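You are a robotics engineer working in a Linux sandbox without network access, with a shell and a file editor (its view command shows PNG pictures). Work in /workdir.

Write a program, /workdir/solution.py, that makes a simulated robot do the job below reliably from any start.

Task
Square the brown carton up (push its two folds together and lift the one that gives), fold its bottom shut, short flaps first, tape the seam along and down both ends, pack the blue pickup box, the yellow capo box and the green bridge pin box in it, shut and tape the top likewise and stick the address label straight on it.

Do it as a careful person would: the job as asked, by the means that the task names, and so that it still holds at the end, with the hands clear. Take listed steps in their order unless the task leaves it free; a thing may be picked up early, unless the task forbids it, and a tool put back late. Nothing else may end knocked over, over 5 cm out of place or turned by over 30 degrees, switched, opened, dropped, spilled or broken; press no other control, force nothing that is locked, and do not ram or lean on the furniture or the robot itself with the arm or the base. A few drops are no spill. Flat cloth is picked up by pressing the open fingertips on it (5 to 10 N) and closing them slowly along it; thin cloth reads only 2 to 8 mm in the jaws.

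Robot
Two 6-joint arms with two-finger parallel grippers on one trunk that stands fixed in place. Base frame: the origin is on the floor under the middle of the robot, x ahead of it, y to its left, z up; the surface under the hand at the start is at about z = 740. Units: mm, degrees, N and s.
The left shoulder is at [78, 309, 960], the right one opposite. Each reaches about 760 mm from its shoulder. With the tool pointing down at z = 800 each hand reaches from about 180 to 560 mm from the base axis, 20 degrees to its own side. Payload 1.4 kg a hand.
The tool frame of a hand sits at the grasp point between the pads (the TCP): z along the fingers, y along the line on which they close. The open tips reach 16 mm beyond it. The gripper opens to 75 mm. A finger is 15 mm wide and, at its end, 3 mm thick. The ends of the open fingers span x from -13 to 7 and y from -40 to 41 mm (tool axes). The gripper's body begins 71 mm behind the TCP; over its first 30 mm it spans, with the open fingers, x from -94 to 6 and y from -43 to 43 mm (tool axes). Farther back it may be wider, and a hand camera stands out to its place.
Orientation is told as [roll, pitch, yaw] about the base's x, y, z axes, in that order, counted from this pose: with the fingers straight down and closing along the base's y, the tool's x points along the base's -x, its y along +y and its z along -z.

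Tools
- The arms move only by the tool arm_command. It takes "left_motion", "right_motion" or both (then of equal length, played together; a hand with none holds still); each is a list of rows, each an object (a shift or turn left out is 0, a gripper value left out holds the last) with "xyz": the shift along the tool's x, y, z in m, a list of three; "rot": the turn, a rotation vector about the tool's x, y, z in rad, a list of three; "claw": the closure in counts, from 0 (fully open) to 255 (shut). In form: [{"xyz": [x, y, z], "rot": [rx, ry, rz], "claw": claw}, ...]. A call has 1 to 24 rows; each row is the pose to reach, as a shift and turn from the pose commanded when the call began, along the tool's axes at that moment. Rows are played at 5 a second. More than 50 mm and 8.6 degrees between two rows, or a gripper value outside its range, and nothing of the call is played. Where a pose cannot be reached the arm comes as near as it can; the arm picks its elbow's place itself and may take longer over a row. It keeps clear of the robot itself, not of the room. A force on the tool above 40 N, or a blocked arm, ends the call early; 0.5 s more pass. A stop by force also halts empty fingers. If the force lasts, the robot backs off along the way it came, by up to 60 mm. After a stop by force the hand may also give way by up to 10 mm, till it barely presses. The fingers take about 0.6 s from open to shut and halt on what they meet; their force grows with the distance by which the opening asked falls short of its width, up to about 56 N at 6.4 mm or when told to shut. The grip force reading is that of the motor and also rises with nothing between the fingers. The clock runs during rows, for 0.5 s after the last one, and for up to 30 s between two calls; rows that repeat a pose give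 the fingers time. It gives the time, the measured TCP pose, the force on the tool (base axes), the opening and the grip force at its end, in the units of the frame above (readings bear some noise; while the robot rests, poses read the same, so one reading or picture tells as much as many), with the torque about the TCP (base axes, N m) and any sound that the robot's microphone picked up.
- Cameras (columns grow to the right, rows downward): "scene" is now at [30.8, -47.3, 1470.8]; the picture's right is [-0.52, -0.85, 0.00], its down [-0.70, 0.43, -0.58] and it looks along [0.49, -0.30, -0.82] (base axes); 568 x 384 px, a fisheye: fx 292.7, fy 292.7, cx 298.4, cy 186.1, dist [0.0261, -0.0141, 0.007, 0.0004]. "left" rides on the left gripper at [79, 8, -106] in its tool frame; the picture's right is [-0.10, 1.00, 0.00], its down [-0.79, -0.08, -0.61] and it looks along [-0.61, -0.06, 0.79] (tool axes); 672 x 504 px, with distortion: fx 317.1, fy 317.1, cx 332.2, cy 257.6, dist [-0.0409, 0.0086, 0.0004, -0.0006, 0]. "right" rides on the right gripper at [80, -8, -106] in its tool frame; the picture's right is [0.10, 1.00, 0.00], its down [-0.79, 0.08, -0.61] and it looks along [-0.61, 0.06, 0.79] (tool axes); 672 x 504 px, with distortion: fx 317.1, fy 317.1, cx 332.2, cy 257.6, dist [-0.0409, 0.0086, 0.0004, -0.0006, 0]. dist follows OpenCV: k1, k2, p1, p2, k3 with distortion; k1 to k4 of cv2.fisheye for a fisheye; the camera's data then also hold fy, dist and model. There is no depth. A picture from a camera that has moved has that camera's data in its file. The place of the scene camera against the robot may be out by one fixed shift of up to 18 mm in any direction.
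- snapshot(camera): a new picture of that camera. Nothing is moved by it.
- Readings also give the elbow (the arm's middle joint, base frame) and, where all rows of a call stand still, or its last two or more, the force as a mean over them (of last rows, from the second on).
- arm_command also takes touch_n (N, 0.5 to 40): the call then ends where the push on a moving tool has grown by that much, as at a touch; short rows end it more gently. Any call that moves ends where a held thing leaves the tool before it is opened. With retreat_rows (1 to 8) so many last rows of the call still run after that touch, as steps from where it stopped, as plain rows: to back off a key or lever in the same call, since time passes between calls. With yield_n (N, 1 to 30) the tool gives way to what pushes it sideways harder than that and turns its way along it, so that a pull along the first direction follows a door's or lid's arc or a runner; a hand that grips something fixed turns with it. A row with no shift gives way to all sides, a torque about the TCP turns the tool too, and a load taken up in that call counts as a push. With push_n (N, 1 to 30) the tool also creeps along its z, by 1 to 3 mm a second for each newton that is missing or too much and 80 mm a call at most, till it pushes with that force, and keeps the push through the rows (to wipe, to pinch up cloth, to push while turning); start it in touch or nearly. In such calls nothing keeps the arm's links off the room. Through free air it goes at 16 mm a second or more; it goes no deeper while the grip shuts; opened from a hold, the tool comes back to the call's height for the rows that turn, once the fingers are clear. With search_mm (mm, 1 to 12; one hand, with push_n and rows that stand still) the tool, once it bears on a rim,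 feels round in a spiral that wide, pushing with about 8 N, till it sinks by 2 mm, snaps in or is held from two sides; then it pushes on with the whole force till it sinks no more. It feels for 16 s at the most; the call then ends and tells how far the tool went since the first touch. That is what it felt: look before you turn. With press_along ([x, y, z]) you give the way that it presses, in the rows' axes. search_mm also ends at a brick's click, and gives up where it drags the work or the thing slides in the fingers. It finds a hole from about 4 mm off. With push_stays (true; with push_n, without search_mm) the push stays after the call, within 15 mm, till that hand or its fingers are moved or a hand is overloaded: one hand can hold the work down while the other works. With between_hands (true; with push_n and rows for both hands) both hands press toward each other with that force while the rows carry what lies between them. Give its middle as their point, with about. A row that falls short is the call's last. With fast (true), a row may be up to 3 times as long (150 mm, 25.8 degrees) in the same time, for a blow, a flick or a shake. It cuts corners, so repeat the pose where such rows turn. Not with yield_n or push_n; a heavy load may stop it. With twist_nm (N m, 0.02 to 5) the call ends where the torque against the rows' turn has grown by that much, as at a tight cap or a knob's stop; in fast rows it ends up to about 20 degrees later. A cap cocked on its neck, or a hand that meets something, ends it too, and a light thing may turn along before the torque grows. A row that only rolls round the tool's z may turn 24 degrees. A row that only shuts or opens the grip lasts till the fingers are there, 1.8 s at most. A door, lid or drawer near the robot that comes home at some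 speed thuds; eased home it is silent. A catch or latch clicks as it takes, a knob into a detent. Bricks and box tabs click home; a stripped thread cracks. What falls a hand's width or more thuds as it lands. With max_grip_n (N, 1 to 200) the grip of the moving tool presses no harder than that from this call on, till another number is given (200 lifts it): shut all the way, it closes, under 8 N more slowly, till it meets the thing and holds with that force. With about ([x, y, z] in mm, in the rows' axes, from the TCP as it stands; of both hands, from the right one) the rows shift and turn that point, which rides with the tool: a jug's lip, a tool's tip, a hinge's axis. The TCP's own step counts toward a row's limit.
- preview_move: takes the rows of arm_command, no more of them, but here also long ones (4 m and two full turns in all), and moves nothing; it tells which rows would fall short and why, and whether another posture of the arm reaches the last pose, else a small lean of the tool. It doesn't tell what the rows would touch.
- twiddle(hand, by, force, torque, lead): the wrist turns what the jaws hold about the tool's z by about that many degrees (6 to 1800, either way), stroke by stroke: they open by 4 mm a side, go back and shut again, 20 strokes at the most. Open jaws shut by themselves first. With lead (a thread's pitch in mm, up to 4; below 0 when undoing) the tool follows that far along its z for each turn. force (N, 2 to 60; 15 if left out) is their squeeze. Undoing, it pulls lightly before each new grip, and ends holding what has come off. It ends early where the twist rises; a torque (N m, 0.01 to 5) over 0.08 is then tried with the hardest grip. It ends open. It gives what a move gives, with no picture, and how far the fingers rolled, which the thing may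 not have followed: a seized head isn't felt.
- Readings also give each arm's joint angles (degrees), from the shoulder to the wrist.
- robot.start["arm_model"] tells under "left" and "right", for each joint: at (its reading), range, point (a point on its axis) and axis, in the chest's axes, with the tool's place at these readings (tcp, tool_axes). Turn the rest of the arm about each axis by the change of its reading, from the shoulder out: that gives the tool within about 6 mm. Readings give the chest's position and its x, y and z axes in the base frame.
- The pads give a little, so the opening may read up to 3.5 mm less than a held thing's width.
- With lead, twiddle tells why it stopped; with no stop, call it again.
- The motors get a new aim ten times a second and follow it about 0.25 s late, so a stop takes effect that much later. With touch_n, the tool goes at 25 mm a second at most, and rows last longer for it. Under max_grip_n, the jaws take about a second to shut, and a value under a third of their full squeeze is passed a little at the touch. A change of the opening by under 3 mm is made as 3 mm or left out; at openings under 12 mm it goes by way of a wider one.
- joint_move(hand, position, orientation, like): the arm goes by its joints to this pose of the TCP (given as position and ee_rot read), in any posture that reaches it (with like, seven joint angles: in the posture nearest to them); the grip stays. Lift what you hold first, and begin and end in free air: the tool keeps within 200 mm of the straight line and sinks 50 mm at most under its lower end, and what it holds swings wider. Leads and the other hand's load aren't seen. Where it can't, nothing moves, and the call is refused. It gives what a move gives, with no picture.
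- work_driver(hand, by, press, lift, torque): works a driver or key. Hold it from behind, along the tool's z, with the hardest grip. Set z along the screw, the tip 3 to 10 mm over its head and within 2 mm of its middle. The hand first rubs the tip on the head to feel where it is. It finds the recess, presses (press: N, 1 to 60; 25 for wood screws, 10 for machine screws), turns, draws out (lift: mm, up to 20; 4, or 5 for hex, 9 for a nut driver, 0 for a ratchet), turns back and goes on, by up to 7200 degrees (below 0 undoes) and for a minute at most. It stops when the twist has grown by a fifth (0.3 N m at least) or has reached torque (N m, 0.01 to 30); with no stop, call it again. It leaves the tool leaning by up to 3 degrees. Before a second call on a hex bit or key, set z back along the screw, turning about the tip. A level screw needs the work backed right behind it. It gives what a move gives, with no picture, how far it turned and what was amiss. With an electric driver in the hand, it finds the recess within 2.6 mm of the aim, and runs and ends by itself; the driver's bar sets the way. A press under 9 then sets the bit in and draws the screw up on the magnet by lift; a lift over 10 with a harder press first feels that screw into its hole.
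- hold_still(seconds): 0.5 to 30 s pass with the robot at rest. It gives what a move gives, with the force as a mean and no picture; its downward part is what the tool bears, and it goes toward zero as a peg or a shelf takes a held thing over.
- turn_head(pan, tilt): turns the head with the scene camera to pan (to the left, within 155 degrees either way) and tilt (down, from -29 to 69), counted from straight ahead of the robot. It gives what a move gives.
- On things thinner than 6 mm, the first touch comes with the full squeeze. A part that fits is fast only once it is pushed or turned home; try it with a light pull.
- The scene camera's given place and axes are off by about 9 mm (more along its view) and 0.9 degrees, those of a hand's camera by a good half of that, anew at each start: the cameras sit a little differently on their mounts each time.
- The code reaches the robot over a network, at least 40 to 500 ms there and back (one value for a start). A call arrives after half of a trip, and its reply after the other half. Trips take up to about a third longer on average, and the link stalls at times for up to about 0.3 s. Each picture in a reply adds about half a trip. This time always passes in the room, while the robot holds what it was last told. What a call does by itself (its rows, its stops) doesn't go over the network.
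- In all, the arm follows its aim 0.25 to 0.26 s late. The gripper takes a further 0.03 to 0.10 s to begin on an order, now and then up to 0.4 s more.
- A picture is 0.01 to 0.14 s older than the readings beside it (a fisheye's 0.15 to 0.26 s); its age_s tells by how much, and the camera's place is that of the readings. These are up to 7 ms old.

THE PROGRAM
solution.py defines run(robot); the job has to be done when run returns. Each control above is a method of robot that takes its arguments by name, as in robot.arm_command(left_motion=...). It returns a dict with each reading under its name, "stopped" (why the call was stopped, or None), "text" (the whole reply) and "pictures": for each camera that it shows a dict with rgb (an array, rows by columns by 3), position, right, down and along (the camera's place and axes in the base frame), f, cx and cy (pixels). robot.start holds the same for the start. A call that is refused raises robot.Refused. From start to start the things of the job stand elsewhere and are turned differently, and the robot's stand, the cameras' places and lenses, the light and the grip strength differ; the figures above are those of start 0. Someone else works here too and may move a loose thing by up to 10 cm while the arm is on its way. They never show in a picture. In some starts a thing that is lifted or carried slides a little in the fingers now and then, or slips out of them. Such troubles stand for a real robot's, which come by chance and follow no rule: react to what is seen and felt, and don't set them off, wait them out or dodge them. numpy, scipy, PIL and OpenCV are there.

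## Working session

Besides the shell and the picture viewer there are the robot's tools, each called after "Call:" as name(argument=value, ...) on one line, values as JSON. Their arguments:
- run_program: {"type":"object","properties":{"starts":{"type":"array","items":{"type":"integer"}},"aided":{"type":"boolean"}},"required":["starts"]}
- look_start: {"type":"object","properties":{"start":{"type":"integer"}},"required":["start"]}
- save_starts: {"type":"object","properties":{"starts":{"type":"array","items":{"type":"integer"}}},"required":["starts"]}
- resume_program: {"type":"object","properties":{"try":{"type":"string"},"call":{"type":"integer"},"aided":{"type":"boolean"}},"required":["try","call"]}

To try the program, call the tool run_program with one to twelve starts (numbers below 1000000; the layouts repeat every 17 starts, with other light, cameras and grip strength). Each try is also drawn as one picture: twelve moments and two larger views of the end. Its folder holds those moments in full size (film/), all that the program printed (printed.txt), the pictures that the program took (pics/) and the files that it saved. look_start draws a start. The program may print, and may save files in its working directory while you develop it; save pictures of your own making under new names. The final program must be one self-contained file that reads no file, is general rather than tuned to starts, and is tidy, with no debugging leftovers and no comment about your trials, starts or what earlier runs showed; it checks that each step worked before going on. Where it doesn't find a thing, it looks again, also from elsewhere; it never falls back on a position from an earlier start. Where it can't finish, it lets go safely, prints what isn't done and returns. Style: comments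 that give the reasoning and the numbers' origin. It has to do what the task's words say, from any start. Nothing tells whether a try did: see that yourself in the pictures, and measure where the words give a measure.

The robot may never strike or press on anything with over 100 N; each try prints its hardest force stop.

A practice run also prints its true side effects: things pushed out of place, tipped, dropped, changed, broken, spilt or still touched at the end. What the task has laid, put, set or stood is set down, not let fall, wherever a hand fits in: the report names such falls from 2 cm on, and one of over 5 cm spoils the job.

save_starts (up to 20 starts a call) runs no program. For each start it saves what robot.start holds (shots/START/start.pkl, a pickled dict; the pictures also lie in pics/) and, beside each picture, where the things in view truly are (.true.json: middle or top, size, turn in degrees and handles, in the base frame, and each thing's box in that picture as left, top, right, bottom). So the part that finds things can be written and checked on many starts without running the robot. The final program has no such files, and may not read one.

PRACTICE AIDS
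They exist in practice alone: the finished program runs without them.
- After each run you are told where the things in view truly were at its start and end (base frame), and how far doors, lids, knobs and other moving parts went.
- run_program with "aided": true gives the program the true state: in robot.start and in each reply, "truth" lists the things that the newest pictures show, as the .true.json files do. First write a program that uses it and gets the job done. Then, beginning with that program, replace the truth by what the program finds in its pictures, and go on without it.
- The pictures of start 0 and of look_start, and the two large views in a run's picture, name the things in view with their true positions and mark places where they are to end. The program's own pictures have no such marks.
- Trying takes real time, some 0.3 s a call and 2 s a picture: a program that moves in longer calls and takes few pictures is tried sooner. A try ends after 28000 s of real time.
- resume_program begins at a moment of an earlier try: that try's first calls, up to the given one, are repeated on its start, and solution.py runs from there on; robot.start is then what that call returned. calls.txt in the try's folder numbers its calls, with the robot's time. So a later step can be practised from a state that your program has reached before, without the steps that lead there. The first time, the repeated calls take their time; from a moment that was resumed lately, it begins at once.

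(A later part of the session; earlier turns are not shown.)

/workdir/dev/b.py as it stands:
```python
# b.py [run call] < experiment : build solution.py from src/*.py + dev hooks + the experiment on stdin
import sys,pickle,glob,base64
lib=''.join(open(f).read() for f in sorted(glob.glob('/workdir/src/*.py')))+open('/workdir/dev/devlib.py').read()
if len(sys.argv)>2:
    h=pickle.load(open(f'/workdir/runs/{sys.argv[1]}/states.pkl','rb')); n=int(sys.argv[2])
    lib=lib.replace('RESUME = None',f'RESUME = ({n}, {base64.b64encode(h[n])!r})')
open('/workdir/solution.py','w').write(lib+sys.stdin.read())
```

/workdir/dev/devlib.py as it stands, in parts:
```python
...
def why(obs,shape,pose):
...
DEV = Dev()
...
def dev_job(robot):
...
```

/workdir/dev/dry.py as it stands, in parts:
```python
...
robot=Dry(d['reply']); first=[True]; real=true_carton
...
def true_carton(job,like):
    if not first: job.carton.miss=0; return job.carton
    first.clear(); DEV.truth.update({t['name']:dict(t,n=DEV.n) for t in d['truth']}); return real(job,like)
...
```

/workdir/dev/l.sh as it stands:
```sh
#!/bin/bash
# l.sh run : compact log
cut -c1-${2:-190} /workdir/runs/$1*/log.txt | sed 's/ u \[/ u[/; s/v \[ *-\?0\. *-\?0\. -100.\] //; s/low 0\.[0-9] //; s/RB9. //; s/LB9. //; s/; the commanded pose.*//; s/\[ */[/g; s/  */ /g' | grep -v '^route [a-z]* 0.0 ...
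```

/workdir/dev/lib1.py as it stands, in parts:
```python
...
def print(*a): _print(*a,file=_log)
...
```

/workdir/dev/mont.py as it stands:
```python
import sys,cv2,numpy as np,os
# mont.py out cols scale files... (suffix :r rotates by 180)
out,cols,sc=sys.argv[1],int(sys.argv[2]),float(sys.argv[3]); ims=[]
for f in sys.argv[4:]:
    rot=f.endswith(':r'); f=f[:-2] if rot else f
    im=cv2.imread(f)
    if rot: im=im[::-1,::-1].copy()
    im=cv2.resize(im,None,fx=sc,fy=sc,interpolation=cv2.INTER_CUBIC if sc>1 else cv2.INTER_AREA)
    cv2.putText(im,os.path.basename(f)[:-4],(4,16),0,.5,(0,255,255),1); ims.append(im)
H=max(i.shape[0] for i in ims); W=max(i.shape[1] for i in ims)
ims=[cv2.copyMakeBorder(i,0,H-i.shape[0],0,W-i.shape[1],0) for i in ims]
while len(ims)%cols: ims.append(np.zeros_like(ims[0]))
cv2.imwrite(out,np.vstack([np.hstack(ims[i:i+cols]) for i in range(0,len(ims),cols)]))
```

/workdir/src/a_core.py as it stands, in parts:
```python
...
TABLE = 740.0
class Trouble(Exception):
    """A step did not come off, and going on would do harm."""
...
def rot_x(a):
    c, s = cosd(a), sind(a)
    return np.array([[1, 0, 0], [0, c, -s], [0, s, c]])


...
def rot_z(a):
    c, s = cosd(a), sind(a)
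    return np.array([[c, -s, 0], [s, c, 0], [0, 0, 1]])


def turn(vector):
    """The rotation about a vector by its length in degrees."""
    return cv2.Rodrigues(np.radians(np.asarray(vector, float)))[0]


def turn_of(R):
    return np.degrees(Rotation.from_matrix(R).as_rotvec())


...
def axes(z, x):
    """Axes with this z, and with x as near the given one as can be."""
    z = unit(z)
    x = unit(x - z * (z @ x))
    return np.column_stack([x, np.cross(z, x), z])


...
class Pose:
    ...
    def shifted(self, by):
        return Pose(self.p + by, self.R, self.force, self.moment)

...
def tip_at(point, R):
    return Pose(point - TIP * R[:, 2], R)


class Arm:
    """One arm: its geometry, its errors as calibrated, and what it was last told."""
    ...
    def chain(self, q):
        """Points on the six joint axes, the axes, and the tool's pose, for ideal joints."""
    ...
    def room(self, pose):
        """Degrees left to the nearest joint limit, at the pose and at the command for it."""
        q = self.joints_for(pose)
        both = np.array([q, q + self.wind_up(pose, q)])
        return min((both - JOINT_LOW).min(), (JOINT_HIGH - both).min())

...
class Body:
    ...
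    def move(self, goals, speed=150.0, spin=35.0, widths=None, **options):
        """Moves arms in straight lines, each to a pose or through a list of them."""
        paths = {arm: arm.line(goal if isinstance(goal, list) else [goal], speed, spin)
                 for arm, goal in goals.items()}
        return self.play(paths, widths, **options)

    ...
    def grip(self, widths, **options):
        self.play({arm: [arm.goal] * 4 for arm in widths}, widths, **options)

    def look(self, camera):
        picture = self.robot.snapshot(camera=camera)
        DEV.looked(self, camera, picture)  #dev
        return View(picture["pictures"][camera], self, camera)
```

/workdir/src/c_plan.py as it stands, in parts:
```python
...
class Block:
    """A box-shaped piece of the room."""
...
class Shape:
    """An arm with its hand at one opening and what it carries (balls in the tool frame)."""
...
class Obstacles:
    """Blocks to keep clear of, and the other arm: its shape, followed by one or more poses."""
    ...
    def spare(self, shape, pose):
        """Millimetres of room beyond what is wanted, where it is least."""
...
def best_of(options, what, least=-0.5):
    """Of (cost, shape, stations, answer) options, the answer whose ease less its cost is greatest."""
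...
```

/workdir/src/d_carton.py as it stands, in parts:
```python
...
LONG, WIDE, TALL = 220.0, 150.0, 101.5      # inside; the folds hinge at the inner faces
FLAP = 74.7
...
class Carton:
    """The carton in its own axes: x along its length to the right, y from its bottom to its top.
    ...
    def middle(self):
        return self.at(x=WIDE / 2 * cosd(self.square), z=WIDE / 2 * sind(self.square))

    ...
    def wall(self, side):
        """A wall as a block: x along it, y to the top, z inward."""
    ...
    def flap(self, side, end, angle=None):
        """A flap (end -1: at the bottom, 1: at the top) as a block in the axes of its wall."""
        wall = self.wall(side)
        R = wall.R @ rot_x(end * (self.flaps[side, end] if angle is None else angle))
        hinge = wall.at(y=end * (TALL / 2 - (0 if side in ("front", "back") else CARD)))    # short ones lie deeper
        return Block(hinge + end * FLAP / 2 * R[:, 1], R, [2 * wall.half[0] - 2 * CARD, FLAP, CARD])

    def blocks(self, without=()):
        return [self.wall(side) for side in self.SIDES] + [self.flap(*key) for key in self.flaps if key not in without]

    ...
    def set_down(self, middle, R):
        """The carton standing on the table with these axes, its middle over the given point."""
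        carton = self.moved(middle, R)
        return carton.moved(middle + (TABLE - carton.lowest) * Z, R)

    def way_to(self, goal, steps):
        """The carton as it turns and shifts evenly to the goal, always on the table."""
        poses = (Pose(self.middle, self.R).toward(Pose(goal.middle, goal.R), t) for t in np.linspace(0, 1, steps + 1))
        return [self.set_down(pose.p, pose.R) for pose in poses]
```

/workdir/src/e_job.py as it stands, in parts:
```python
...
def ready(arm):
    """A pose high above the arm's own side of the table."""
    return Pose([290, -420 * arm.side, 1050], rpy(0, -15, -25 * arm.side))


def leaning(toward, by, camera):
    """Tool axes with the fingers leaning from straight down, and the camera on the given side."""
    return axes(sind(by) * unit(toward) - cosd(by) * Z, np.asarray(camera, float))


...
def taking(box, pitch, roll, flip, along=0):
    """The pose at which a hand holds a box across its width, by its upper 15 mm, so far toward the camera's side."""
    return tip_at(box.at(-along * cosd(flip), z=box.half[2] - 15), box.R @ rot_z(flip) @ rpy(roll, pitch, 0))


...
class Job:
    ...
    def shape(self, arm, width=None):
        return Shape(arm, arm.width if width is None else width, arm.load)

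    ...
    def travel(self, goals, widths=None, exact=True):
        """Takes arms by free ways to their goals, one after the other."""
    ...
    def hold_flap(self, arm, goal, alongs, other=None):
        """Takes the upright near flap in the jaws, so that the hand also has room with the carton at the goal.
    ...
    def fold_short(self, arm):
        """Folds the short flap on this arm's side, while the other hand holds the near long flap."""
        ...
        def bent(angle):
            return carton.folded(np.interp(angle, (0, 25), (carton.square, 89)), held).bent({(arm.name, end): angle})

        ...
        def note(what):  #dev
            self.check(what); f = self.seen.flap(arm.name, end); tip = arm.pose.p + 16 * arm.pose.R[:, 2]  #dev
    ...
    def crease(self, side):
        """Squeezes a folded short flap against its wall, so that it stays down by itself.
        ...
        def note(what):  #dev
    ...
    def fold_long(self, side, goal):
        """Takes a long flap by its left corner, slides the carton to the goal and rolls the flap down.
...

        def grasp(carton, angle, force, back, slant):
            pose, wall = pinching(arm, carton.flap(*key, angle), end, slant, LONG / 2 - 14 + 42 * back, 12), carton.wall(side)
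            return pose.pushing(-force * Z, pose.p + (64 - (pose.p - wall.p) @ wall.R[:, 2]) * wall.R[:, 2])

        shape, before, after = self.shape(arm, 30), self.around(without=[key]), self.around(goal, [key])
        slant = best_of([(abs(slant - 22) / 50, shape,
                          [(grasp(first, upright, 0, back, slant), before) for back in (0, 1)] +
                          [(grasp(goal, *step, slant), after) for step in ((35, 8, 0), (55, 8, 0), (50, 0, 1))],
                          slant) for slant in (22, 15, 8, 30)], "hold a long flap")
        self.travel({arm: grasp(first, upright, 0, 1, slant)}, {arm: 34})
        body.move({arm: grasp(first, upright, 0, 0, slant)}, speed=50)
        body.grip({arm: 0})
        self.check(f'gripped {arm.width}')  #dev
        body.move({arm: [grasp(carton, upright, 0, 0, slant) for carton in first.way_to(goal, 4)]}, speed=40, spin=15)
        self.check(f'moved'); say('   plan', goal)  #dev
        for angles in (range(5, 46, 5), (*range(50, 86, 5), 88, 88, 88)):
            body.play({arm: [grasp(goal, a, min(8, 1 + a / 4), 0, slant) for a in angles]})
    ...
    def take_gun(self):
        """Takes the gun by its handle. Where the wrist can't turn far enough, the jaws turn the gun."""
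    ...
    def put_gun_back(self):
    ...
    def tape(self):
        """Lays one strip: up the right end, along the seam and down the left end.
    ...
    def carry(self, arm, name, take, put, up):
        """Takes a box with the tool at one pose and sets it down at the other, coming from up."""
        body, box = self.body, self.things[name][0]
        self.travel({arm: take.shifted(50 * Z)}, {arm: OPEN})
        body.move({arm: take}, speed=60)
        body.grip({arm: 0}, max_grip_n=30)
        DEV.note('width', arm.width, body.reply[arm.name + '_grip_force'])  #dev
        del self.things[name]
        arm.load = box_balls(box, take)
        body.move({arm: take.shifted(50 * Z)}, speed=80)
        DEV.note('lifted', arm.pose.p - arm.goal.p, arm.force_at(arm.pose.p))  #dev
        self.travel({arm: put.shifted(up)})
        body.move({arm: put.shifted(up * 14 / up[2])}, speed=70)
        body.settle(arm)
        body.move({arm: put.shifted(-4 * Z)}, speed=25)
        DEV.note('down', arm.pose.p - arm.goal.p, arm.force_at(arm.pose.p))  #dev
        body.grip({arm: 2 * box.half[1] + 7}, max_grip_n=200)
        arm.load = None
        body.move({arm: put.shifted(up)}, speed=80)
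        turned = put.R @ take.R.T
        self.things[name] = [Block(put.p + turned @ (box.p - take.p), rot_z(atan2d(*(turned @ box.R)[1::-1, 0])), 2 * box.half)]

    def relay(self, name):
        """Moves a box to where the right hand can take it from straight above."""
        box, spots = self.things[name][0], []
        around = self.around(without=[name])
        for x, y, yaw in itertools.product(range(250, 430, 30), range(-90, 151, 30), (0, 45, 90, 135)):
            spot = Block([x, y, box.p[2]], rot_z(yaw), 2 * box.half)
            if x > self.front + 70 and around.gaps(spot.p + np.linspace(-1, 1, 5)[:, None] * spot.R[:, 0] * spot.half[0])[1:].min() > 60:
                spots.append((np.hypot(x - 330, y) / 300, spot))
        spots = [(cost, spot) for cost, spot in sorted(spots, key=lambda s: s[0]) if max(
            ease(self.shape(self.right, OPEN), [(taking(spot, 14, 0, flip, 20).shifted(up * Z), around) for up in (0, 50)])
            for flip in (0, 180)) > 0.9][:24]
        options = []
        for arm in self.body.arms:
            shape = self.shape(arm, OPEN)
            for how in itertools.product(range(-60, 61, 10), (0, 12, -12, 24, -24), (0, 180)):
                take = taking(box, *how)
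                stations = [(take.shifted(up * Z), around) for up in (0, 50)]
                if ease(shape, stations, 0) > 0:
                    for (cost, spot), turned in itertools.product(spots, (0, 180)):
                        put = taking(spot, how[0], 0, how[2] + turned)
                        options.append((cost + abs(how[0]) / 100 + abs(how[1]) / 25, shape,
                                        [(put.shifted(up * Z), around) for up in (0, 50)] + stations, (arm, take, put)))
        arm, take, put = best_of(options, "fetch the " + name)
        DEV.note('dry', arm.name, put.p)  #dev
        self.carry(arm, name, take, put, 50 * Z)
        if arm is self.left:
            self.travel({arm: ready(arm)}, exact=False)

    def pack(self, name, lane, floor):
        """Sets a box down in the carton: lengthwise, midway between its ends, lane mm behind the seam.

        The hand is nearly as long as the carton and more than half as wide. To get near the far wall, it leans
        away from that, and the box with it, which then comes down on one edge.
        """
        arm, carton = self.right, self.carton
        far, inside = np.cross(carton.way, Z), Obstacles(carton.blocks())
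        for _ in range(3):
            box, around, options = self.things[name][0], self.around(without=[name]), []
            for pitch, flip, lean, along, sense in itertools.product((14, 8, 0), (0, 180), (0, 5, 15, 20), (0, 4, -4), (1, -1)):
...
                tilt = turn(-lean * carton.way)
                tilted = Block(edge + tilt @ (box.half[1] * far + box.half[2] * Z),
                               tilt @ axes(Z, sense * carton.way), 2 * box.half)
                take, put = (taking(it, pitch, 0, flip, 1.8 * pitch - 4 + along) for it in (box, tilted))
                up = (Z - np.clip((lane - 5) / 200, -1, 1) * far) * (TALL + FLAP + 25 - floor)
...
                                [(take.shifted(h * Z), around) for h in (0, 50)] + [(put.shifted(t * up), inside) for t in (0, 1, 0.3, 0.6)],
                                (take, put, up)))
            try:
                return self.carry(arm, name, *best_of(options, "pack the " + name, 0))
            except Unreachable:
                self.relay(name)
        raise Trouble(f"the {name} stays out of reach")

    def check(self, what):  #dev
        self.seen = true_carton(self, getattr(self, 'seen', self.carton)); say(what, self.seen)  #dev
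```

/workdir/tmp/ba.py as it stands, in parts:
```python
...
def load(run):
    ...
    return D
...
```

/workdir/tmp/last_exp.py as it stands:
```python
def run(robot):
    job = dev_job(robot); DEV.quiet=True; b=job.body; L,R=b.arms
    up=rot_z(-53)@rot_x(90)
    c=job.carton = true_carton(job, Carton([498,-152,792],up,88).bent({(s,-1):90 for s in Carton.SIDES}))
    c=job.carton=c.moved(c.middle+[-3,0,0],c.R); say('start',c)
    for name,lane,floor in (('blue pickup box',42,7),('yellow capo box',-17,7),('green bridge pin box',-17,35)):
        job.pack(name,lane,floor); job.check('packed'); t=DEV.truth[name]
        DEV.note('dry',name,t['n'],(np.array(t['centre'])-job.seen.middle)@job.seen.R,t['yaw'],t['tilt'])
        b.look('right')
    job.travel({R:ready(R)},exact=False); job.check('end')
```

```bash
cd /workdir && cat > tmp/pk.py <<'EOF'
from off import *
arm=Arm('right')
carton=Carton([498,-152,792],rot_z(-53)@rot_x(90),87.4).bent({(s,-1):90 for s in Carton.SIDES}); carton=carton.set_down(np.array([435,-200,792.]),carton.R)
far, inside = np.cross(carton.way, Z), Obstacles(carton.blocks())
for lane,floor,size,lean in ((42,7,[100,52,36],20),(-17,7,[95,48,28],0),(-17,35,[70,42,26],0)):
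  half=np.array(size)/2
  for pitch in (0,8,14,20):
    for flip in (0,180):
        edge = carton.middle + (lane - half[1]) * far + (TABLE + floor - carton.middle[2]) * Z
        tilt = turn(-lean * carton.way)
        tilted = Block(edge + tilt @ (half[1] * far + half[2] * Z), tilt @ axes(Z, carton.way), 2 * half)
        sh=Shape(arm,size[1]+7); up = (Z - np.clip((lane - 5) / 200, -1, 1) * far) * (TALL + FLAP + 25 - floor)
        res=[(min(inside.spare(sh,taking(tilted,pitch,0,flip,al).shifted(t*up)) for t in (0,.3,.6,1)),al) for al in range(-16,45,2)]
        g,al=max(res); P=taking(tilted,pitch,0,flip,al)
        print(lane,pitch,flip,round(g,1),al,round(min(arm.room(P),arm.room(P.shifted(up)))),why(inside,sh,P)[-75:])
EOF
dev/py tmp/pk.py
```

```text
42 0 0 -3.5 -2 10 6.] gap -3.5 block 10 [ 502.3 -289.2  877.1] ball [  84.    0. -116.   20.]
42 0 180 -3.4 -4 30 .  61.] gap -3.4 block 10 [ 502.3 -289.2  877.1] ball [-82.  33. -82.  14.]
42 8 0 -6.4 20 11 05.] gap -6.4 block 8 [ 494.2 -151.1  880.6] ball [-80.  -62.5 -62.    0. ]
42 8 180 -6.4 18 26 60.] gap -6.4 block 8 [ 494.2 -151.1  880.6] ball [-80.   62.5 -62.    0. ]
42 14 0 -9.8 34 12 05.] gap -9.8 block 8 [ 494.2 -151.1  880.6] ball [-80.  -62.5 -62.    0. ]
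42 14 180 -9.8 30 23 58.] gap -9.8 block 8 [ 494.2 -151.1  880.6] ball [-80.   62.5 -62.    0. ]
42 20 0 -13.3 34 14 2.] gap -13.3 block 3 [ 494.2 -151.1  792.5] ball [-80.  -62.5 -62.    0. ]
42 20 180 -23.4 44 21   42. 102.  30.  63.  57.] gap -23.4 block 10 [ 502.3 -289.2  877.1] ball 2
-17 0 0 -12.9 -10 10 5.] gap -12.9 block 5 [ 375.8 -248.9  792.5] ball [  7.   60.5 -62.    0. ]
-17 0 180 -12.9 -8 5 0.] gap -12.9 block 5 [ 375.8 -248.9  792.5] ball [-80.  -60.5 -62.    0. ]
-17 8 0 -12.9 26 11 7.] gap -12.9 block 5 [ 375.8 -248.9  792.5] ball [-36.5  60.5 -62.    0. ]
-17 8 180 -12.9 24 3 1.] gap -12.9 block 5 [ 375.8 -248.9  792.5] ball [-36.5 -60.5 -62.    0. ]
-17 14 0 -16.2 44 11 5.  113.   28.  103. -107.] gap -16.2 block 8 [ 494.2 -151.1  880.6] ball 2
-17 14 180 -14.5 42 2  [ 8. 43. 98. 46. 78. 60.] gap -14.5 block 10 [ 502.3 -289.2  877.1] ball 2
-17 20 0 -20.2 44 13 6.  115.   24.  109. -105.] gap -20.2 block 8 [ 494.2 -151.1  880.6] ball 2
-17 20 180 -29.8 4 -7  [ 1. 51. 86. 55. 74. 53.] gap -29.8 block 10 [ 502.3 -289.2  877.1] ball 0
-17 0 0 -11.6 2 10 .] gap -11.6 block 12 [ 375.8 -248.9  880.6] ball [  7.   57.5 -62.    0. ]
-17 0 180 -11.6 -2 6 .] gap -11.6 block 12 [ 375.8 -248.9  880.6] ball [-80.  -57.5 -62.    0. ]
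-17 8 0 -11.6 16 13 .] gap -11.6 block 12 [ 375.8 -248.9  880.6] ball [-80.   57.5 -62.    0. ]
-17 8 180 -11.6 12 3 .] gap -11.6 block 12 [ 375.8 -248.9  880.6] ball [  7.  -57.5 -62.    0. ]
-17 14 0 -11.6 16 15 .] gap -11.6 block 12 [ 375.8 -248.9  880.6] ball [  7.   57.5 -62.    0. ]
-17 14 180 -11.6 44 3 0.] gap -11.6 block 5 [ 375.8 -248.9  792.5] ball [-80.  -57.5 -62.    0. ]
-17 20 0 -11.6 38 14 4.] gap -11.6 block 5 [ 375.8 -248.9  792.5] ball [-80.   57.5 -62.    0. ]
-17 20 180 -21.3 10 -5  [ 2. 47. 86. 58. 74. 53.] gap -21.3 block 10 [ 502.3 -289.2  877.1] ball 1
```

```bash
cd /workdir
python3 - <<'EOF'
p='src/e_job.py'; s=open(p).read()
old=s[s.index("    def pack(self"):s.index("    def check(self")]
new='''    def pack(self, name, lane, floor):
        """Sets a box down in the carton: lengthwise, midway between its ends, lane mm behind the seam.

        The hand is nearly as long and as wide as the carton. Leaning a little toward the robot, it keeps
        its wrist off the far flap.
        """
        arm, carton = self.right, self.carton
        far, inside = np.cross(carton.way, Z), Obstacles(carton.blocks())
        for _ in range(3):
            box, around, options = self.things[name][0], self.around(without=[name]), []
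            for pitch, flip, lean, along, sense in itertools.product((8, 0), (0, 180), (3, 7, 11), (0, 3, -3), (1, -1)):
                edge = carton.middle + (lane - box.half[1]) * far + (TABLE + floor - carton.middle[2]) * Z
                tilt = turn(-lean * carton.way)
                tilted = Block(edge + tilt @ (box.half[1] * far + box.half[2] * Z),
                               tilt @ axes(Z, sense * carton.way), 2 * box.half)
                take, put = (taking(it, pitch, 0, flip, 2 * pitch - 4 + along) for it in (box, tilted))
                up = tilt @ Z * (TALL + FLAP + 25 - floor) + (6 - lane) / 3 * far * (lane - 3 * lean < 0)
                up = (TALL + FLAP + 25 - floor) * Z + (1.4 * lean - lane) * far
                options.append((lean / 100 + abs(along) / 50, self.shape(arm, 2 * box.half[1] + 7),
                                [(take.shifted(h * Z), around) for h in (0, 50)] + [(put.shifted(t * up), inside) for t in (0, 1, 0.3, 0.6)],
                                (take, put, up)))
            try:
                return self.carry(arm, name, *best_of(options, "pack the " + name, -0.25))
            except Unreachable:
                self.relay(name)
        raise Trouble(f"the {name} stays out of reach")

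    def shove(self, name):
        """Pushes a box that the right hand has just set down against the carton's near wall."""
        body, arm, carton, box = self.body, self.right, self.carton, self.things[name][0]
        far, camera = np.cross(carton.way, Z), carton.way * np.sign(carton.way @ arm.goal.R[:, 0])

        def tips(w, up, lean):
            return tip_at(carton.middle + w * far - 4 * camera + (box.p[2] + box.half[2] + up - carton.middle[2]) * Z, leaning(far, lean, camera))

        behind, end = (box.p - carton.middle) @ far + box.half[1] + 17, 2 * box.half[1] - WIDE / 2 + 9
        body.move({arm: tips(20, 110, 8)}, speed=80, widths={arm: 0})
        body.move({arm: [tips(behind, 15, 15), tips(behind, -12, 15)]}, speed=60)
        body.move({arm: tips(end, -12, 3)}, speed=40)
        body.move({arm: [tips(end + 8, 10, 3), tips(0, 160, 3)]}, speed=80)
        self.things[name] = [Block(box.p + (box.half[1] - WIDE / 2 - (box.p - carton.middle) @ far) * far, box.R, 2 * box.half)]

'''
new=new.replace("                up = tilt @ Z * (TALL + FLAP + 25 - floor) + (6 - lane) / 3 * far * (lane - 3 * lean < 0)\n","")
s=s.replace(old,new).replace("z=box.half[2] - 15), box.R","z=box.half[2] - 13), box.R").replace("upper 15 mm","upper 13 mm").replace("taking(spot, 14, 0, flip, 20)","taking(spot, 8, 0, flip, 12)")
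open(p,'w').write(s)
EOF
cat > tmp/e80.py <<'EOF'
def run(robot):
    job = dev_job(robot); DEV.quiet=True; b=job.body; L,R=b.arms
    up=rot_z(-53)@rot_x(90)
    c=job.carton = true_carton(job, Carton([498,-152,792],up,88).bent({(s,-1):90 for s in Carton.SIDES}))
    def rep(name):
        job.check('packed'); b.look('right'); t=DEV.truth[name]
        DEV.note('dry',name,t['n'],(np.array(t['centre'])-job.seen.middle)@job.seen.R,t['yaw'],t['tilt'])
        job.carton=job.seen
    for name,lane,floor in (('blue pickup box',4,7),('yellow capo box',16,7),('green bridge pin box',16,35)):
        job.pack(name,lane,floor); rep(name)
        if 'blue' in name: job.shove(name); rep(name)
    job.travel({R:ready(R)},exact=False); job.check('end')
EOF
dev/dry.py 079_start11 332 < tmp/e80.py | tail -35
```

```text
choose pack the blue pickup box -0.08 -0.11 [] station 2/6  room 50 q [ 8. 39. 98. 38. 88. 63.] gap -4.1 block 14 [ 373.  -111.1  877.3] ball [  84.    0. -116.   20.]
route right 0.0 21 [13 13] 
route right 0.0 24 [13 13] 
dry blue pickup box 332 [-331.5  -35.2  -24.3] 111.0 0
dry blue pickup box 332 [-331.5  -35.2  -24.3] 111.0 0
choose pack the yellow capo box 0.2 0.09 [] station 4/6  room 16 q [  23.   23.  114.   29.   94. -102.] gap -2.4 block 14 [ 373.  -111.1  877.3] ball [-82.  33. -82.  14.]
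route right 0.0 29 [13 13] 
route right 0.0 11 [13 13] 
dry yellow capo box 332 [-235.1  -38.9 -139.5] 136.0 0
choose pack the green bridge pin box -13.04 -13.07 [] station 1/6  room -47 q [218. 164. 220. 131. 222. 165.] gap -81.8 block 0 [600.   0. 540.] ball 5
choose fetch the green bridge pin box 1.0 0.97 [] 
dry left [340.   0. 769.]
route left 0.0 12 [13 13] 
route left 0.0 14 [13 13] 
route left 0.0 15 [13 13] 
choose pack the green bridge pin box 0.72 0.55 [] 
route right 0.0 17 [13 13] 
route right 0.0 16 [13 13] 
dry green bridge pin box 332 [-305.   -39.9 -243.5] 128.0 0
route right 0.0 22 [13 13] 
dry ok 78.6 s
```

Call:
resume_program(try="079_start11", call=332, aided=true)

```text
start 11: the program ran to its end; ended at 716 s after 108 calls; force stops 0; side effects: none; picture: runs/080_start11/film.png
truly, at the start (base frame, mm): brown carton middle [386.0, -157.0, 742.0], turned -86.0 degrees; blue pickup box middle [261.0, 81.0, 758.0], turned 111.0 degrees; brown carton inside top [342.0, -160.0, 818.0], turned -86.0 degrees; yellow capo box middle [411.0, 72.0, 754.0], turned 136.0 degrees; green bridge pin box middle [453.0, 190.0, 753.0], turned 128.0 degrees; address label middle [584.0, 97.0, 815.0], turned -85.0 degrees; knurled brass nut middle [256.0, 400.0, 756.0], turned -90.0 degrees; chrome dome knob middle [310.0, 410.0, 749.0], turned -90.0 degrees; knurled brass nut middle [256.0, 350.0, 756.0], turned -90.0 degrees; new potentiometer middle [363.0, 417.0, 758.0], turned -90.0 degrees; chrome dome knob middle [310.0, 350.0, 749.0], turned -90.0 degrees; nut rail middle [256.0, 350.0, 747.0], turned -90.0 degrees; brown carton left bottom flap middle [299.0, -128.0, 748.0], turned to 0.0 degrees (shut 90.0, open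 0.0); brown carton front bottom flap middle [298.0, -163.0, 742.0], turned to 0.0 degrees (shut 90.0, open 0.0); new potentiometer middle [363.0, 349.0, 758.0], turned -90.0 degrees; knurled brass nut middle [256.0, 300.0, 756.0], turned -90.0 degrees
truly, at the end (base frame, mm): brown carton middle [494.0, -155.0, 792.0], turned -53.0 degrees; blue pickup box middle [395.0, -229.0, 765.0], turned -50.0 degrees; brown carton inside top [432.0, -201.0, 748.0], turned -53.0 degrees; yellow capo box middle [448.0, -190.0, 761.0], turned 126.0 degrees; green bridge pin box middle [442.0, -186.0, 788.0], turned -52.0 degrees; address label middle [584.0, 97.0, 815.0], turned -85.0 degrees; brown carton back top flap middle [375.0, -252.0, 881.0], turned to 0.9 degrees (shut 90.0, open 0.0); brown carton right top flap middle [501.0, -292.0, 877.0], turned to 1.4 degrees (shut 90.0, open 0.0); chrome dome knob middle [310.0, 410.0, 749.0], turned -90.0 degrees; brown carton back wall middle [375.0, -252.0, 792.0], turned to 92.6 degrees (shut 90.0, open 0.0); new potentiometer middle [363.0, 417.0, 758.0], turned -90.0 degrees; chrome dome knob middle [310.0, 350.0, 749.0], turned -90.0 degrees; nut rail middle [256.0, 350.0, 747.0], turned -90.0 degrees; new potentiometer middle [363.0, 349.0, 758.0], turned -90.0 degrees; red tape gun middle [421.0, -513.0, 769.0], turned 19.0 degrees; chrome dome knob middle [310.0, 290.0, 749.0], turned -90.0 degrees
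truly, parts that move: brown carton left bottom flap turns from 90 (shut) to 0 (open) degrees: 0 at the start, 0 to 96.2 on the way, 89.9 at the end; brown carton front bottom flap turns from 90 (shut) to 0 (open) degrees: 0 at the start, 0 to 90.4 on the way, 90.2 at the end; brown carton front top flap turns from 90 (shut) to 0 (open) degrees: 0.8 at the start, 0.6 to 0.8 on the way, 0.6 at the end; brown carton left wall turns from 90 (shut) to 0 (open) degrees: 87.4 at the start, 87.4 to 87.4 on the way, 87.4 at the end; brown carton left top flap turns from 90 (shut) to 0 (open) degrees: 1 at the start, 1 to 10 on the way, 1.4 at the end; brown carton back bottom flap turns from 90 (shut) to 0 (open) degrees: 90.4 at the start, 90.2 to 90.4 on the way, 90.2 at the end; brown carton back top flap turns from 90 (shut) to 0 (open) degrees: 0.9 at the start, 0.9 to 0.9 on the way, 0.9 at the end; brown carton right top flap turns from 90 (shut) to 0 (open) degrees: 1.5 at the start, 1.4 to 1.5 on the way, 1.4 at the end
```

```bash
cd /workdir && dev/l.sh 080; python3 dev/mont.py tmp/b.png 3 0.65 runs/080_start11/v*r.jpg $(ls runs/080_start11/v*s.jpg | tail -1)
```

```text
choose pack the blue pickup box -0.08 -0.11 [] station 2/6 room 50 q [8. 39. 98. 38. 88. 63.] gap -4.1 block 14 [373. -111. 877.3] ball [84. 0. -116. 20.]
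337 TEXT ["right hand out of reach, approached as far as the arm can: row 4 (row 4: the arm would meet the robot's body; short by 6.0 mm and 0.0 degrees)"]
width 51.6 24.5
lifted [-0.3 0.8 -17.8] [-0.2 0.3 5. ]
down [3.1 0.2 10. ] [0.6 0.7 -2.9]
 354 packed mid [438.6 -199.9 792.5] u[59. -80. 0.] v [-0. -0. 100.] sq 87 low -0.1 FB90 BB90 
dry blue pickup box 355 [-1.2 -27.5 -10. ] -54.0 0
 360 packed mid [438.1 -200.4 792.5] u[60. -80. 0.] v [0. 0. 100.] sq 87 low -0.2 FB90 BB90 
dry blue pickup box 361 [-1.1 -27.5 34.2] -53.0 0
choose pack the yellow capo box 0.25 0.14 [] station 4/6 room 16 q [23. 22. 114. 29. 94. -102.] gap -2.1 block 14 [372. -111.4 877. ] ball [-82. 33. -82. 14.]
width 46.8 26.7
lifted [-2.3 -1.8 -4. ] [-0.6 -0.5 1.8]
down [7. 6.1 7.4] [1.9 -0.9 -4.6]
 386 packed mid [434.1 -203.4 792.5] u[60. -80. 0.] v [-0. -0. 100.] sq 87 low -0.1 FB90 BB90 
dry yellow capo box 387 [-2.4 -31.5 -19.1] 126.0 0
choose pack the green bridge pin box -13.04 -13.07 [] station 1/6 room -47 q [218. 164. 220. 131. 222. 165.] gap -81.8 block 0 [600. 0. 540.] ball 5
choose fetch the green bridge pin box 1.0 0.97 [] 
dry left [340. 0. 769.]
width 40.4 29.2
lifted [-4.7 0.3 -4.2] [0.5 0. 1.6]
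down [-3.2 4. 2.5] [0.5 -1.1 -1.5]
choose pack the green bridge pin box 0.8 0.63 [] 
width 40.8 30.2
lifted [0.1 -0.1 0.7] [-0.2 -0. 0.1]
down [-0.1 -0.2 2.1] [0.7 -0. -1.1]
 437 packed mid [434.1 -203.4 792.5] u[60. -80. 0.] v [-0. -0. 100.] sq 87 low -0.1 FB90 BB90 
dry green bridge pin box 438 [-9.2 -4.5 -16.7] -52.0 0
 440 end mid [434.4 -203.6 792.3] u[60. -80. 0.] v [0. 0. 100.] sq 87 low -0.5 FB90 BB90 
```

View /workdir/tmp/b.png

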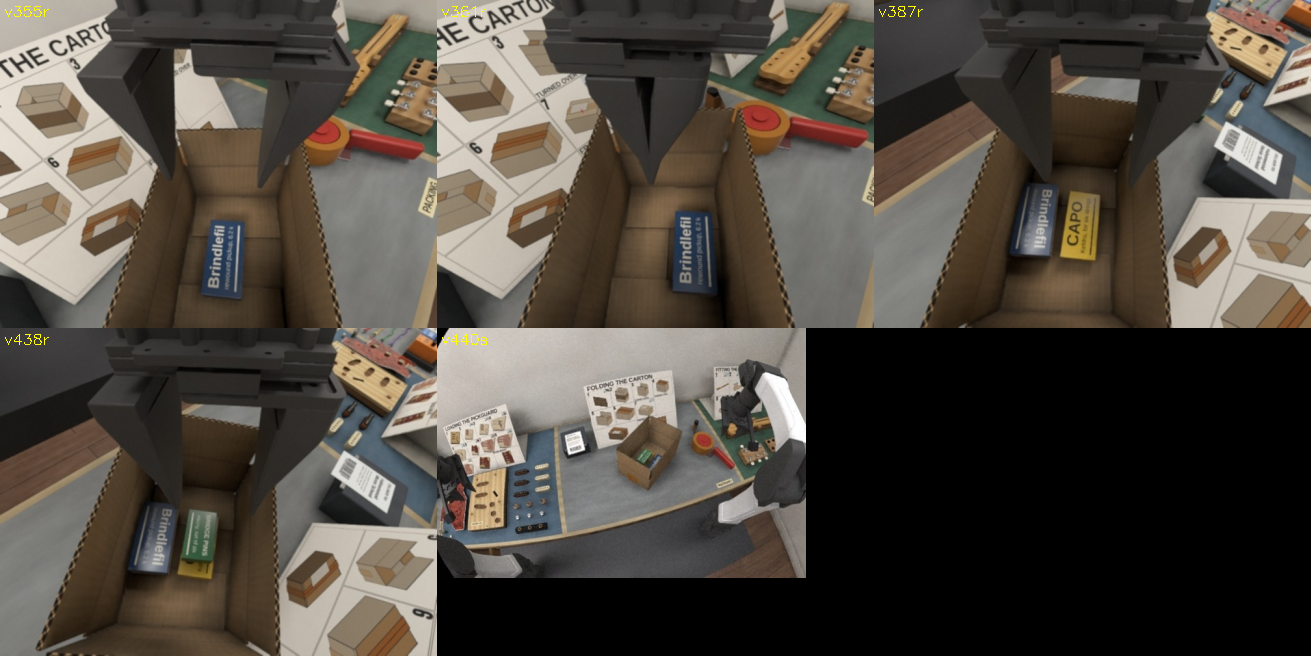

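```bash
cd /workdir
cat > tmp/g.py <<'EOF'
from off import *
S=pickle.load(open('/workdir/runs/080_start11/states.pkl','rb'))
for n in range(334,343):
    d=pickle.loads(S[n]); a=d['arms'][1]; print(n,a['q'],a['told'][1]['p'],a['goal'][1]['p'],a['trim'])
EOF
dev/py tmp/g.py
cat > tmp/e81.py <<'EOF'
def run(robot):
    job = dev_job(robot); DEV.quiet=True; b=job.body; L,R=b.arms
    for n in ('blue pickup box','yellow capo box','green bridge pin box'): job.things.pop(n,None)
    c=job.carton = true_carton(job, Carton([498,-152,792],rot_z(-53)@rot_x(90),88).bent({(s,-1):90 for s in Carton.SIDES}))
    goal=c.set_down(np.array([425,-200,792.]),rot_z(-75)@rot_x(90))
    for arm in (R,L):
        other=job.other(arm); first=job.carton
        grasp=job.hold_flap(other,goal,(70,50,85) if other is L else (70,50,85))
        b.move({other:[grasp(x) for x in first.way_to(goal,4)]},speed=40,spin=15); job.carton=goal; job.check('held')
        job.fold_short(arm); goal=job.carton
        b.grip({other:30}); b.move({other:grasp(job.carton,1)},speed=60)
        job.travel({L:ready(L),R:ready(R)},exact=False); job.check('folded')
    for side in ('left','right'): job.crease(side)
    job.travel({R:ready(R)},exact=False)
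    goal=job.carton.set_down(np.array([425,-212,792.]),rot_z(-58)@rot_x(90))
    job.fold_long(goal.far_side,goal); job.fold_long(goal.near_side,job.carton)
    job.travel({L:ready(L)},exact=False)
    job.take_gun(); job.tape(); job.put_gun_back(); job.check('taped')
EOF
grep -n "hold_flap" tmp/e6*.py tmp/e5*.py | tail -3 | cut -c1-330; dev/dry.py 080_start11 439 < tmp/e81.py | grep -v '^route.*0.0' | tail -35
```

```text
334 [ 67.4  48.3  70.7  58.5  88.9 -42.1] [252.6 100.4 823.1] [259.6  84.7 829. ] [0. 0. 0. 0. 0. 0.]
335 [ 67.4  48.3  70.6  58.5  88.9 -42.1] [252.6 100.4 823.1] [259.6  84.7 829. ] [0. 0. 0. 0. 0. 0.]
336 [ 67.3  49.2  69.6  58.9  89.  -42.1] [255.3  98.2 821.8] [259.6  84.7 829. ] [-0.   0.8 -1.1  0.2  0.   0. ]
337 [ 67.4  52.   72.3  53.3  88.9 -42.3] [253.9  95.  767. ] [259.6  84.7 779. ] [-0.   0.8 -1.1  0.2  0.   0. ]
338 [ 67.2  53.4  71.4  53.5  88.6 -42.3] [255.7 100.  790. ] [260.3  86.3 795. ] [-0.   0.8 -1.1  0.2  0.   0. ]
339 [ 67.3  52.1  68.5  58.6  88.7 -42. ] [255.9 100.8 831.2] [259.6  84.7 829. ] [-0.   0.8 -1.1  0.2  0.   0. ]
340 [ 8.3 30.4 69.8 76.9 88.5 63.6] [ 447.  -199.6  978.5] [ 442.8 -201.8  981.5] [0. 0. 0. 0. 0. 0.]
341 [ 8.3 30.4 69.9 76.8 88.6 63.6] [ 447.  -199.6  978.5] [ 442.8 -201.8  981.5] [0. 0. 0. 0. 0. 0.]
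342 [ 8.3 30.4 69.9 76.8 88.6 63.5] [ 447.  -199.6  978.5] [ 442.8 -201.8  981.5] [0. 0. 0. 0. 0. 0.]
tmp/e66.py:7:    grasp=job.hold_flap(R,goal,(88,75,60,45))
tmp/e50.py:8:    off = job.hold_flap(R, 'front'); job.check('held'); job.carton = job.seen
choose hold a flap 1.0 1.0 [45, 70, 18] 
choose fold a short flap 1.0 1.0 [15, 0, 90] 
choose hold a flap 1.0 0.67 [78, 70, 18] 
choose fold a short flap 0.3 -0.03 [35, 0, 90] station 3/8  other0 48 ([-82. -33. -82.] r14 at [ 388. -221.  997.]) other1 63 (2 r14 at [ 388. -221.  997.]) room 56 q [50. 42. 76. 27. 76. 40.] gap -1.8 block 17 [ 352.4 -223.   880.6] ball [  7.  -26.4 -44.8   0. ]
choose crease a flap 1.0 0.77 [8, -30] 
choose crease a flap 1.0 0.77 [8, -30] 
choose hold a long flap 1.0 1.0  
  room [('left', -1)]
choose hold a long flap 0.58 0.3  
dry unreachable [(7, 11, array([ 362.7, -139.3,  848.7]), array([ 45.,  58., 121., -90.,  69.,  86.])), (10, 11, array([ 362.9, -139.2,  845.4]), array([ 45.,  59., 121., -92.,  69.,  90.]))]
TROUBLE the left arm cannot reach
```

```bash
cd /workdir && python3 - <<'EOF'
p='src/e_job.py'; s=open(p).read()
s=s.replace("for step in ((35, 8, 0), (55, 8, 0), (50, 0, 1))],\n                          slant) for slant in (22, 15, 8, 30)]","for step in ((35, 8, 0), (55, 8, 0), (50, 0, 1))] +\n                          [(grasp(goal, 84, 8, 0, slant), Obstacles([]))], slant) for slant in (22, 15, 8, 30)]")
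s=s.replace("body.move({arm: put.shifted(-4 * Z)}, speed=25)","body.move({arm: put.shifted(-2 * Z)}, speed=25)")
open(p,'w').write(s)
EOF
python3 - <<'EOF'
s=open('/workdir/tmp/e81.py').read()
s=s.replace("np.array([425,-212,792.])","np.array([430,-232,792.])")
s=s.replace("    goal=c.set_down(np.array([425,-200","""    if hasattr(robot,'preview_move'):
      for q1 in (56,60,64,68,74,80):
        qs=[np.array([q1,q2,q3,q4,89,-42.]) for q2,q3,q4 in((30,80,60),(40,75,60),(48,70,60),(52,72,54),(56,72,50))]
        P=[R.chain(q)[2] for q in qs]; o=R.told
        r=b.robot.preview_move(right_motion=[{'xyz':(o.R.T@(p.p-o.p)/1000).tolist(),'rot':np.radians(turn_of(o.R.T@p.R)).tolist()} for p in P])
        DEV.note(q1,[round(p.p[2]) for p in P],r['text'][:330].replace('\\n',' '))
    goal=c.set_down(np.array([425,-200""")
open('/workdir/tmp/e81.py','w').write(s)
EOF
dev/dry.py 080_start11 439 < tmp/e81.py | grep -v '^route.*0.0' | tail -22
```

```text
choose crease a flap 1.0 0.77 [8, -30] 
choose hold a long flap 0.57 0.57  
  room [('left', 4)]
choose hold a long flap 0.14 -0.14  station 5/6  room 2 q [ 46.  58. 117. -86.  71.  85.] gap 50.2 block 0 [600.   0. 540.] ball [  7.  48. -62.   0.]
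  room [('left', 0)]
  room [('left', 3)]
dry turned 2
  room [('right', 4)]
  room [('right', 4)]
  room [('right', 4)]
  room [('right', 4)]
  room [('right', 4)]
choose hold the flaps shut 1.0 0.58  
choose steady the carton 1.0 0.07 [50, 45, 62, -55, 0] 
  room [('right', 4)]
  room [('right', 4)]
  room [('right', 4)]
  room [('right', 4)]
  room [('right', 4)]
  room [('right', 4)]
  room [('right', 4)]
dry ok 196.2 s
```

Call:
resume_program(try="080_start11", call=439, aided=true)

```text
start 11: the program crashed; ended at 989 s after 173 calls; force stops 0; side effects: order carton front top is still touched; order gun is still touched; picture: runs/081_start11/film.png
truly, at the start (base frame, mm): brown carton middle [386.0, -157.0, 742.0], turned -86.0 degrees; blue pickup box middle [261.0, 81.0, 758.0], turned 111.0 degrees; brown carton inside top [342.0, -160.0, 818.0], turned -86.0 degrees; yellow capo box middle [411.0, 72.0, 754.0], turned 136.0 degrees; green bridge pin box middle [453.0, 190.0, 753.0], turned 128.0 degrees; address label middle [584.0, 97.0, 815.0], turned -85.0 degrees; knurled brass nut middle [256.0, 400.0, 756.0], turned -90.0 degrees; chrome dome knob middle [310.0, 410.0, 749.0], turned -90.0 degrees; knurled brass nut middle [256.0, 350.0, 756.0], turned -90.0 degrees; new potentiometer middle [363.0, 417.0, 758.0], turned -90.0 degrees; chrome dome knob middle [310.0, 350.0, 749.0], turned -90.0 degrees; nut rail middle [256.0, 350.0, 747.0], turned -90.0 degrees; brown carton left bottom flap middle [299.0, -128.0, 748.0], turned to 0.0 degrees (shut 90.0, open 0.0); brown carton front bottom flap middle [298.0, -163.0, 742.0], turned to 0.0 degrees (shut 90.0, open 0.0); new potentiometer middle [363.0,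 349.0, 758.0], turned -90.0 degrees; knurled brass nut middle [256.0, 300.0, 756.0], turned -90.0 degrees
truly, at the end (base frame, mm): yellow capo box middle [418.0, -100.0, 761.0], turned 71.0 degrees; green bridge pin box middle [419.0, -92.0, 788.0], turned -107.0 degrees; address label middle [584.0, 97.0, 815.0], turned -85.0 degrees; brown carton right top flap middle [371.0, -170.0, 839.0], turned to 90.7 degrees (shut 90.0, open 0.0); brown carton front top flap middle [435.0, -111.0, 843.0], turned to 90.4 degrees (shut 90.0, open 0.0); red tape gun middle [473.0, -298.0, 923.0], turned 122.0 degrees; brown carton back top flap middle [324.0, -79.0, 881.0], turned to 0.5 degrees (shut 90.0, open 0.0); brown carton back wall middle [323.0, -79.0, 792.0], turned to 92.6 degrees (shut 90.0, open 0.0); carton leaflet middle [679.0, -207.0, 873.0], turned -87.0 degrees; label feeder middle [610.0, 99.0, 777.0], turned -85.0 degrees; cream coil cover middle [422.0, 280.0, 749.0], turned -90.0 degrees; new potentiometer middle [363.0, 281.0, 758.0], turned -90.0 degrees
truly, parts that move: brown carton left bottom flap turns from 90 (shut) to 0 (open) degrees: 0 at the start, 0 to 89.7 on the way, 89.7 at the end; brown carton front bottom flap turns from 90 (shut) to 0 (open) degrees: 0 at the start, 0 to 90.3 on the way, 90 at the end; brown carton back top flap turns from 90 (shut) to 0 (open) degrees: 0.9 at the start, -0.6 to 0.9 on the way, 0.5 at the end; brown carton right top flap turns from 90 (shut) to 0 (open) degrees: 1.5 at the start, 1.4 to 164 on the way, 90.7 at the end; brown carton back wall turns from 90 (shut) to 0 (open) degrees: 92.6 at the start, 92.6 to 92.6 on the way, 92.6 at the end; brown carton left wall turns from 90 (shut) to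 0 (open) degrees: 87.4 at the start, 87.4 to 87.4 on the way, 87.4 at the end; brown carton left top flap turns from 90 (shut) to 0 (open) degrees: 1.5 at the start, 1.4 to 164.8 on the way, 92.7 at the end; brown carton front top flap turns from 90 (shut) to 0 (open) degrees: 0.6 at the start, 0.4 to 90.4 on the way, 90.4 at the end
Traceback (most recent call last):
  File "solution.py", line 1600, in run
    job.take_gun(); job.tape(); job.put_gun_back(); job.check('taped')
                    ~~~~~~~~^^
  File "solution.py", line 1297, in tape
    feel(-foot, -5)
    ~~~~^^^^^^^^^^^
  File "solution.py", line 1285, in feel
    raise Trouble("the roller does not find the carton")
<run_path>.Trouble: the roller does not find the carton
```

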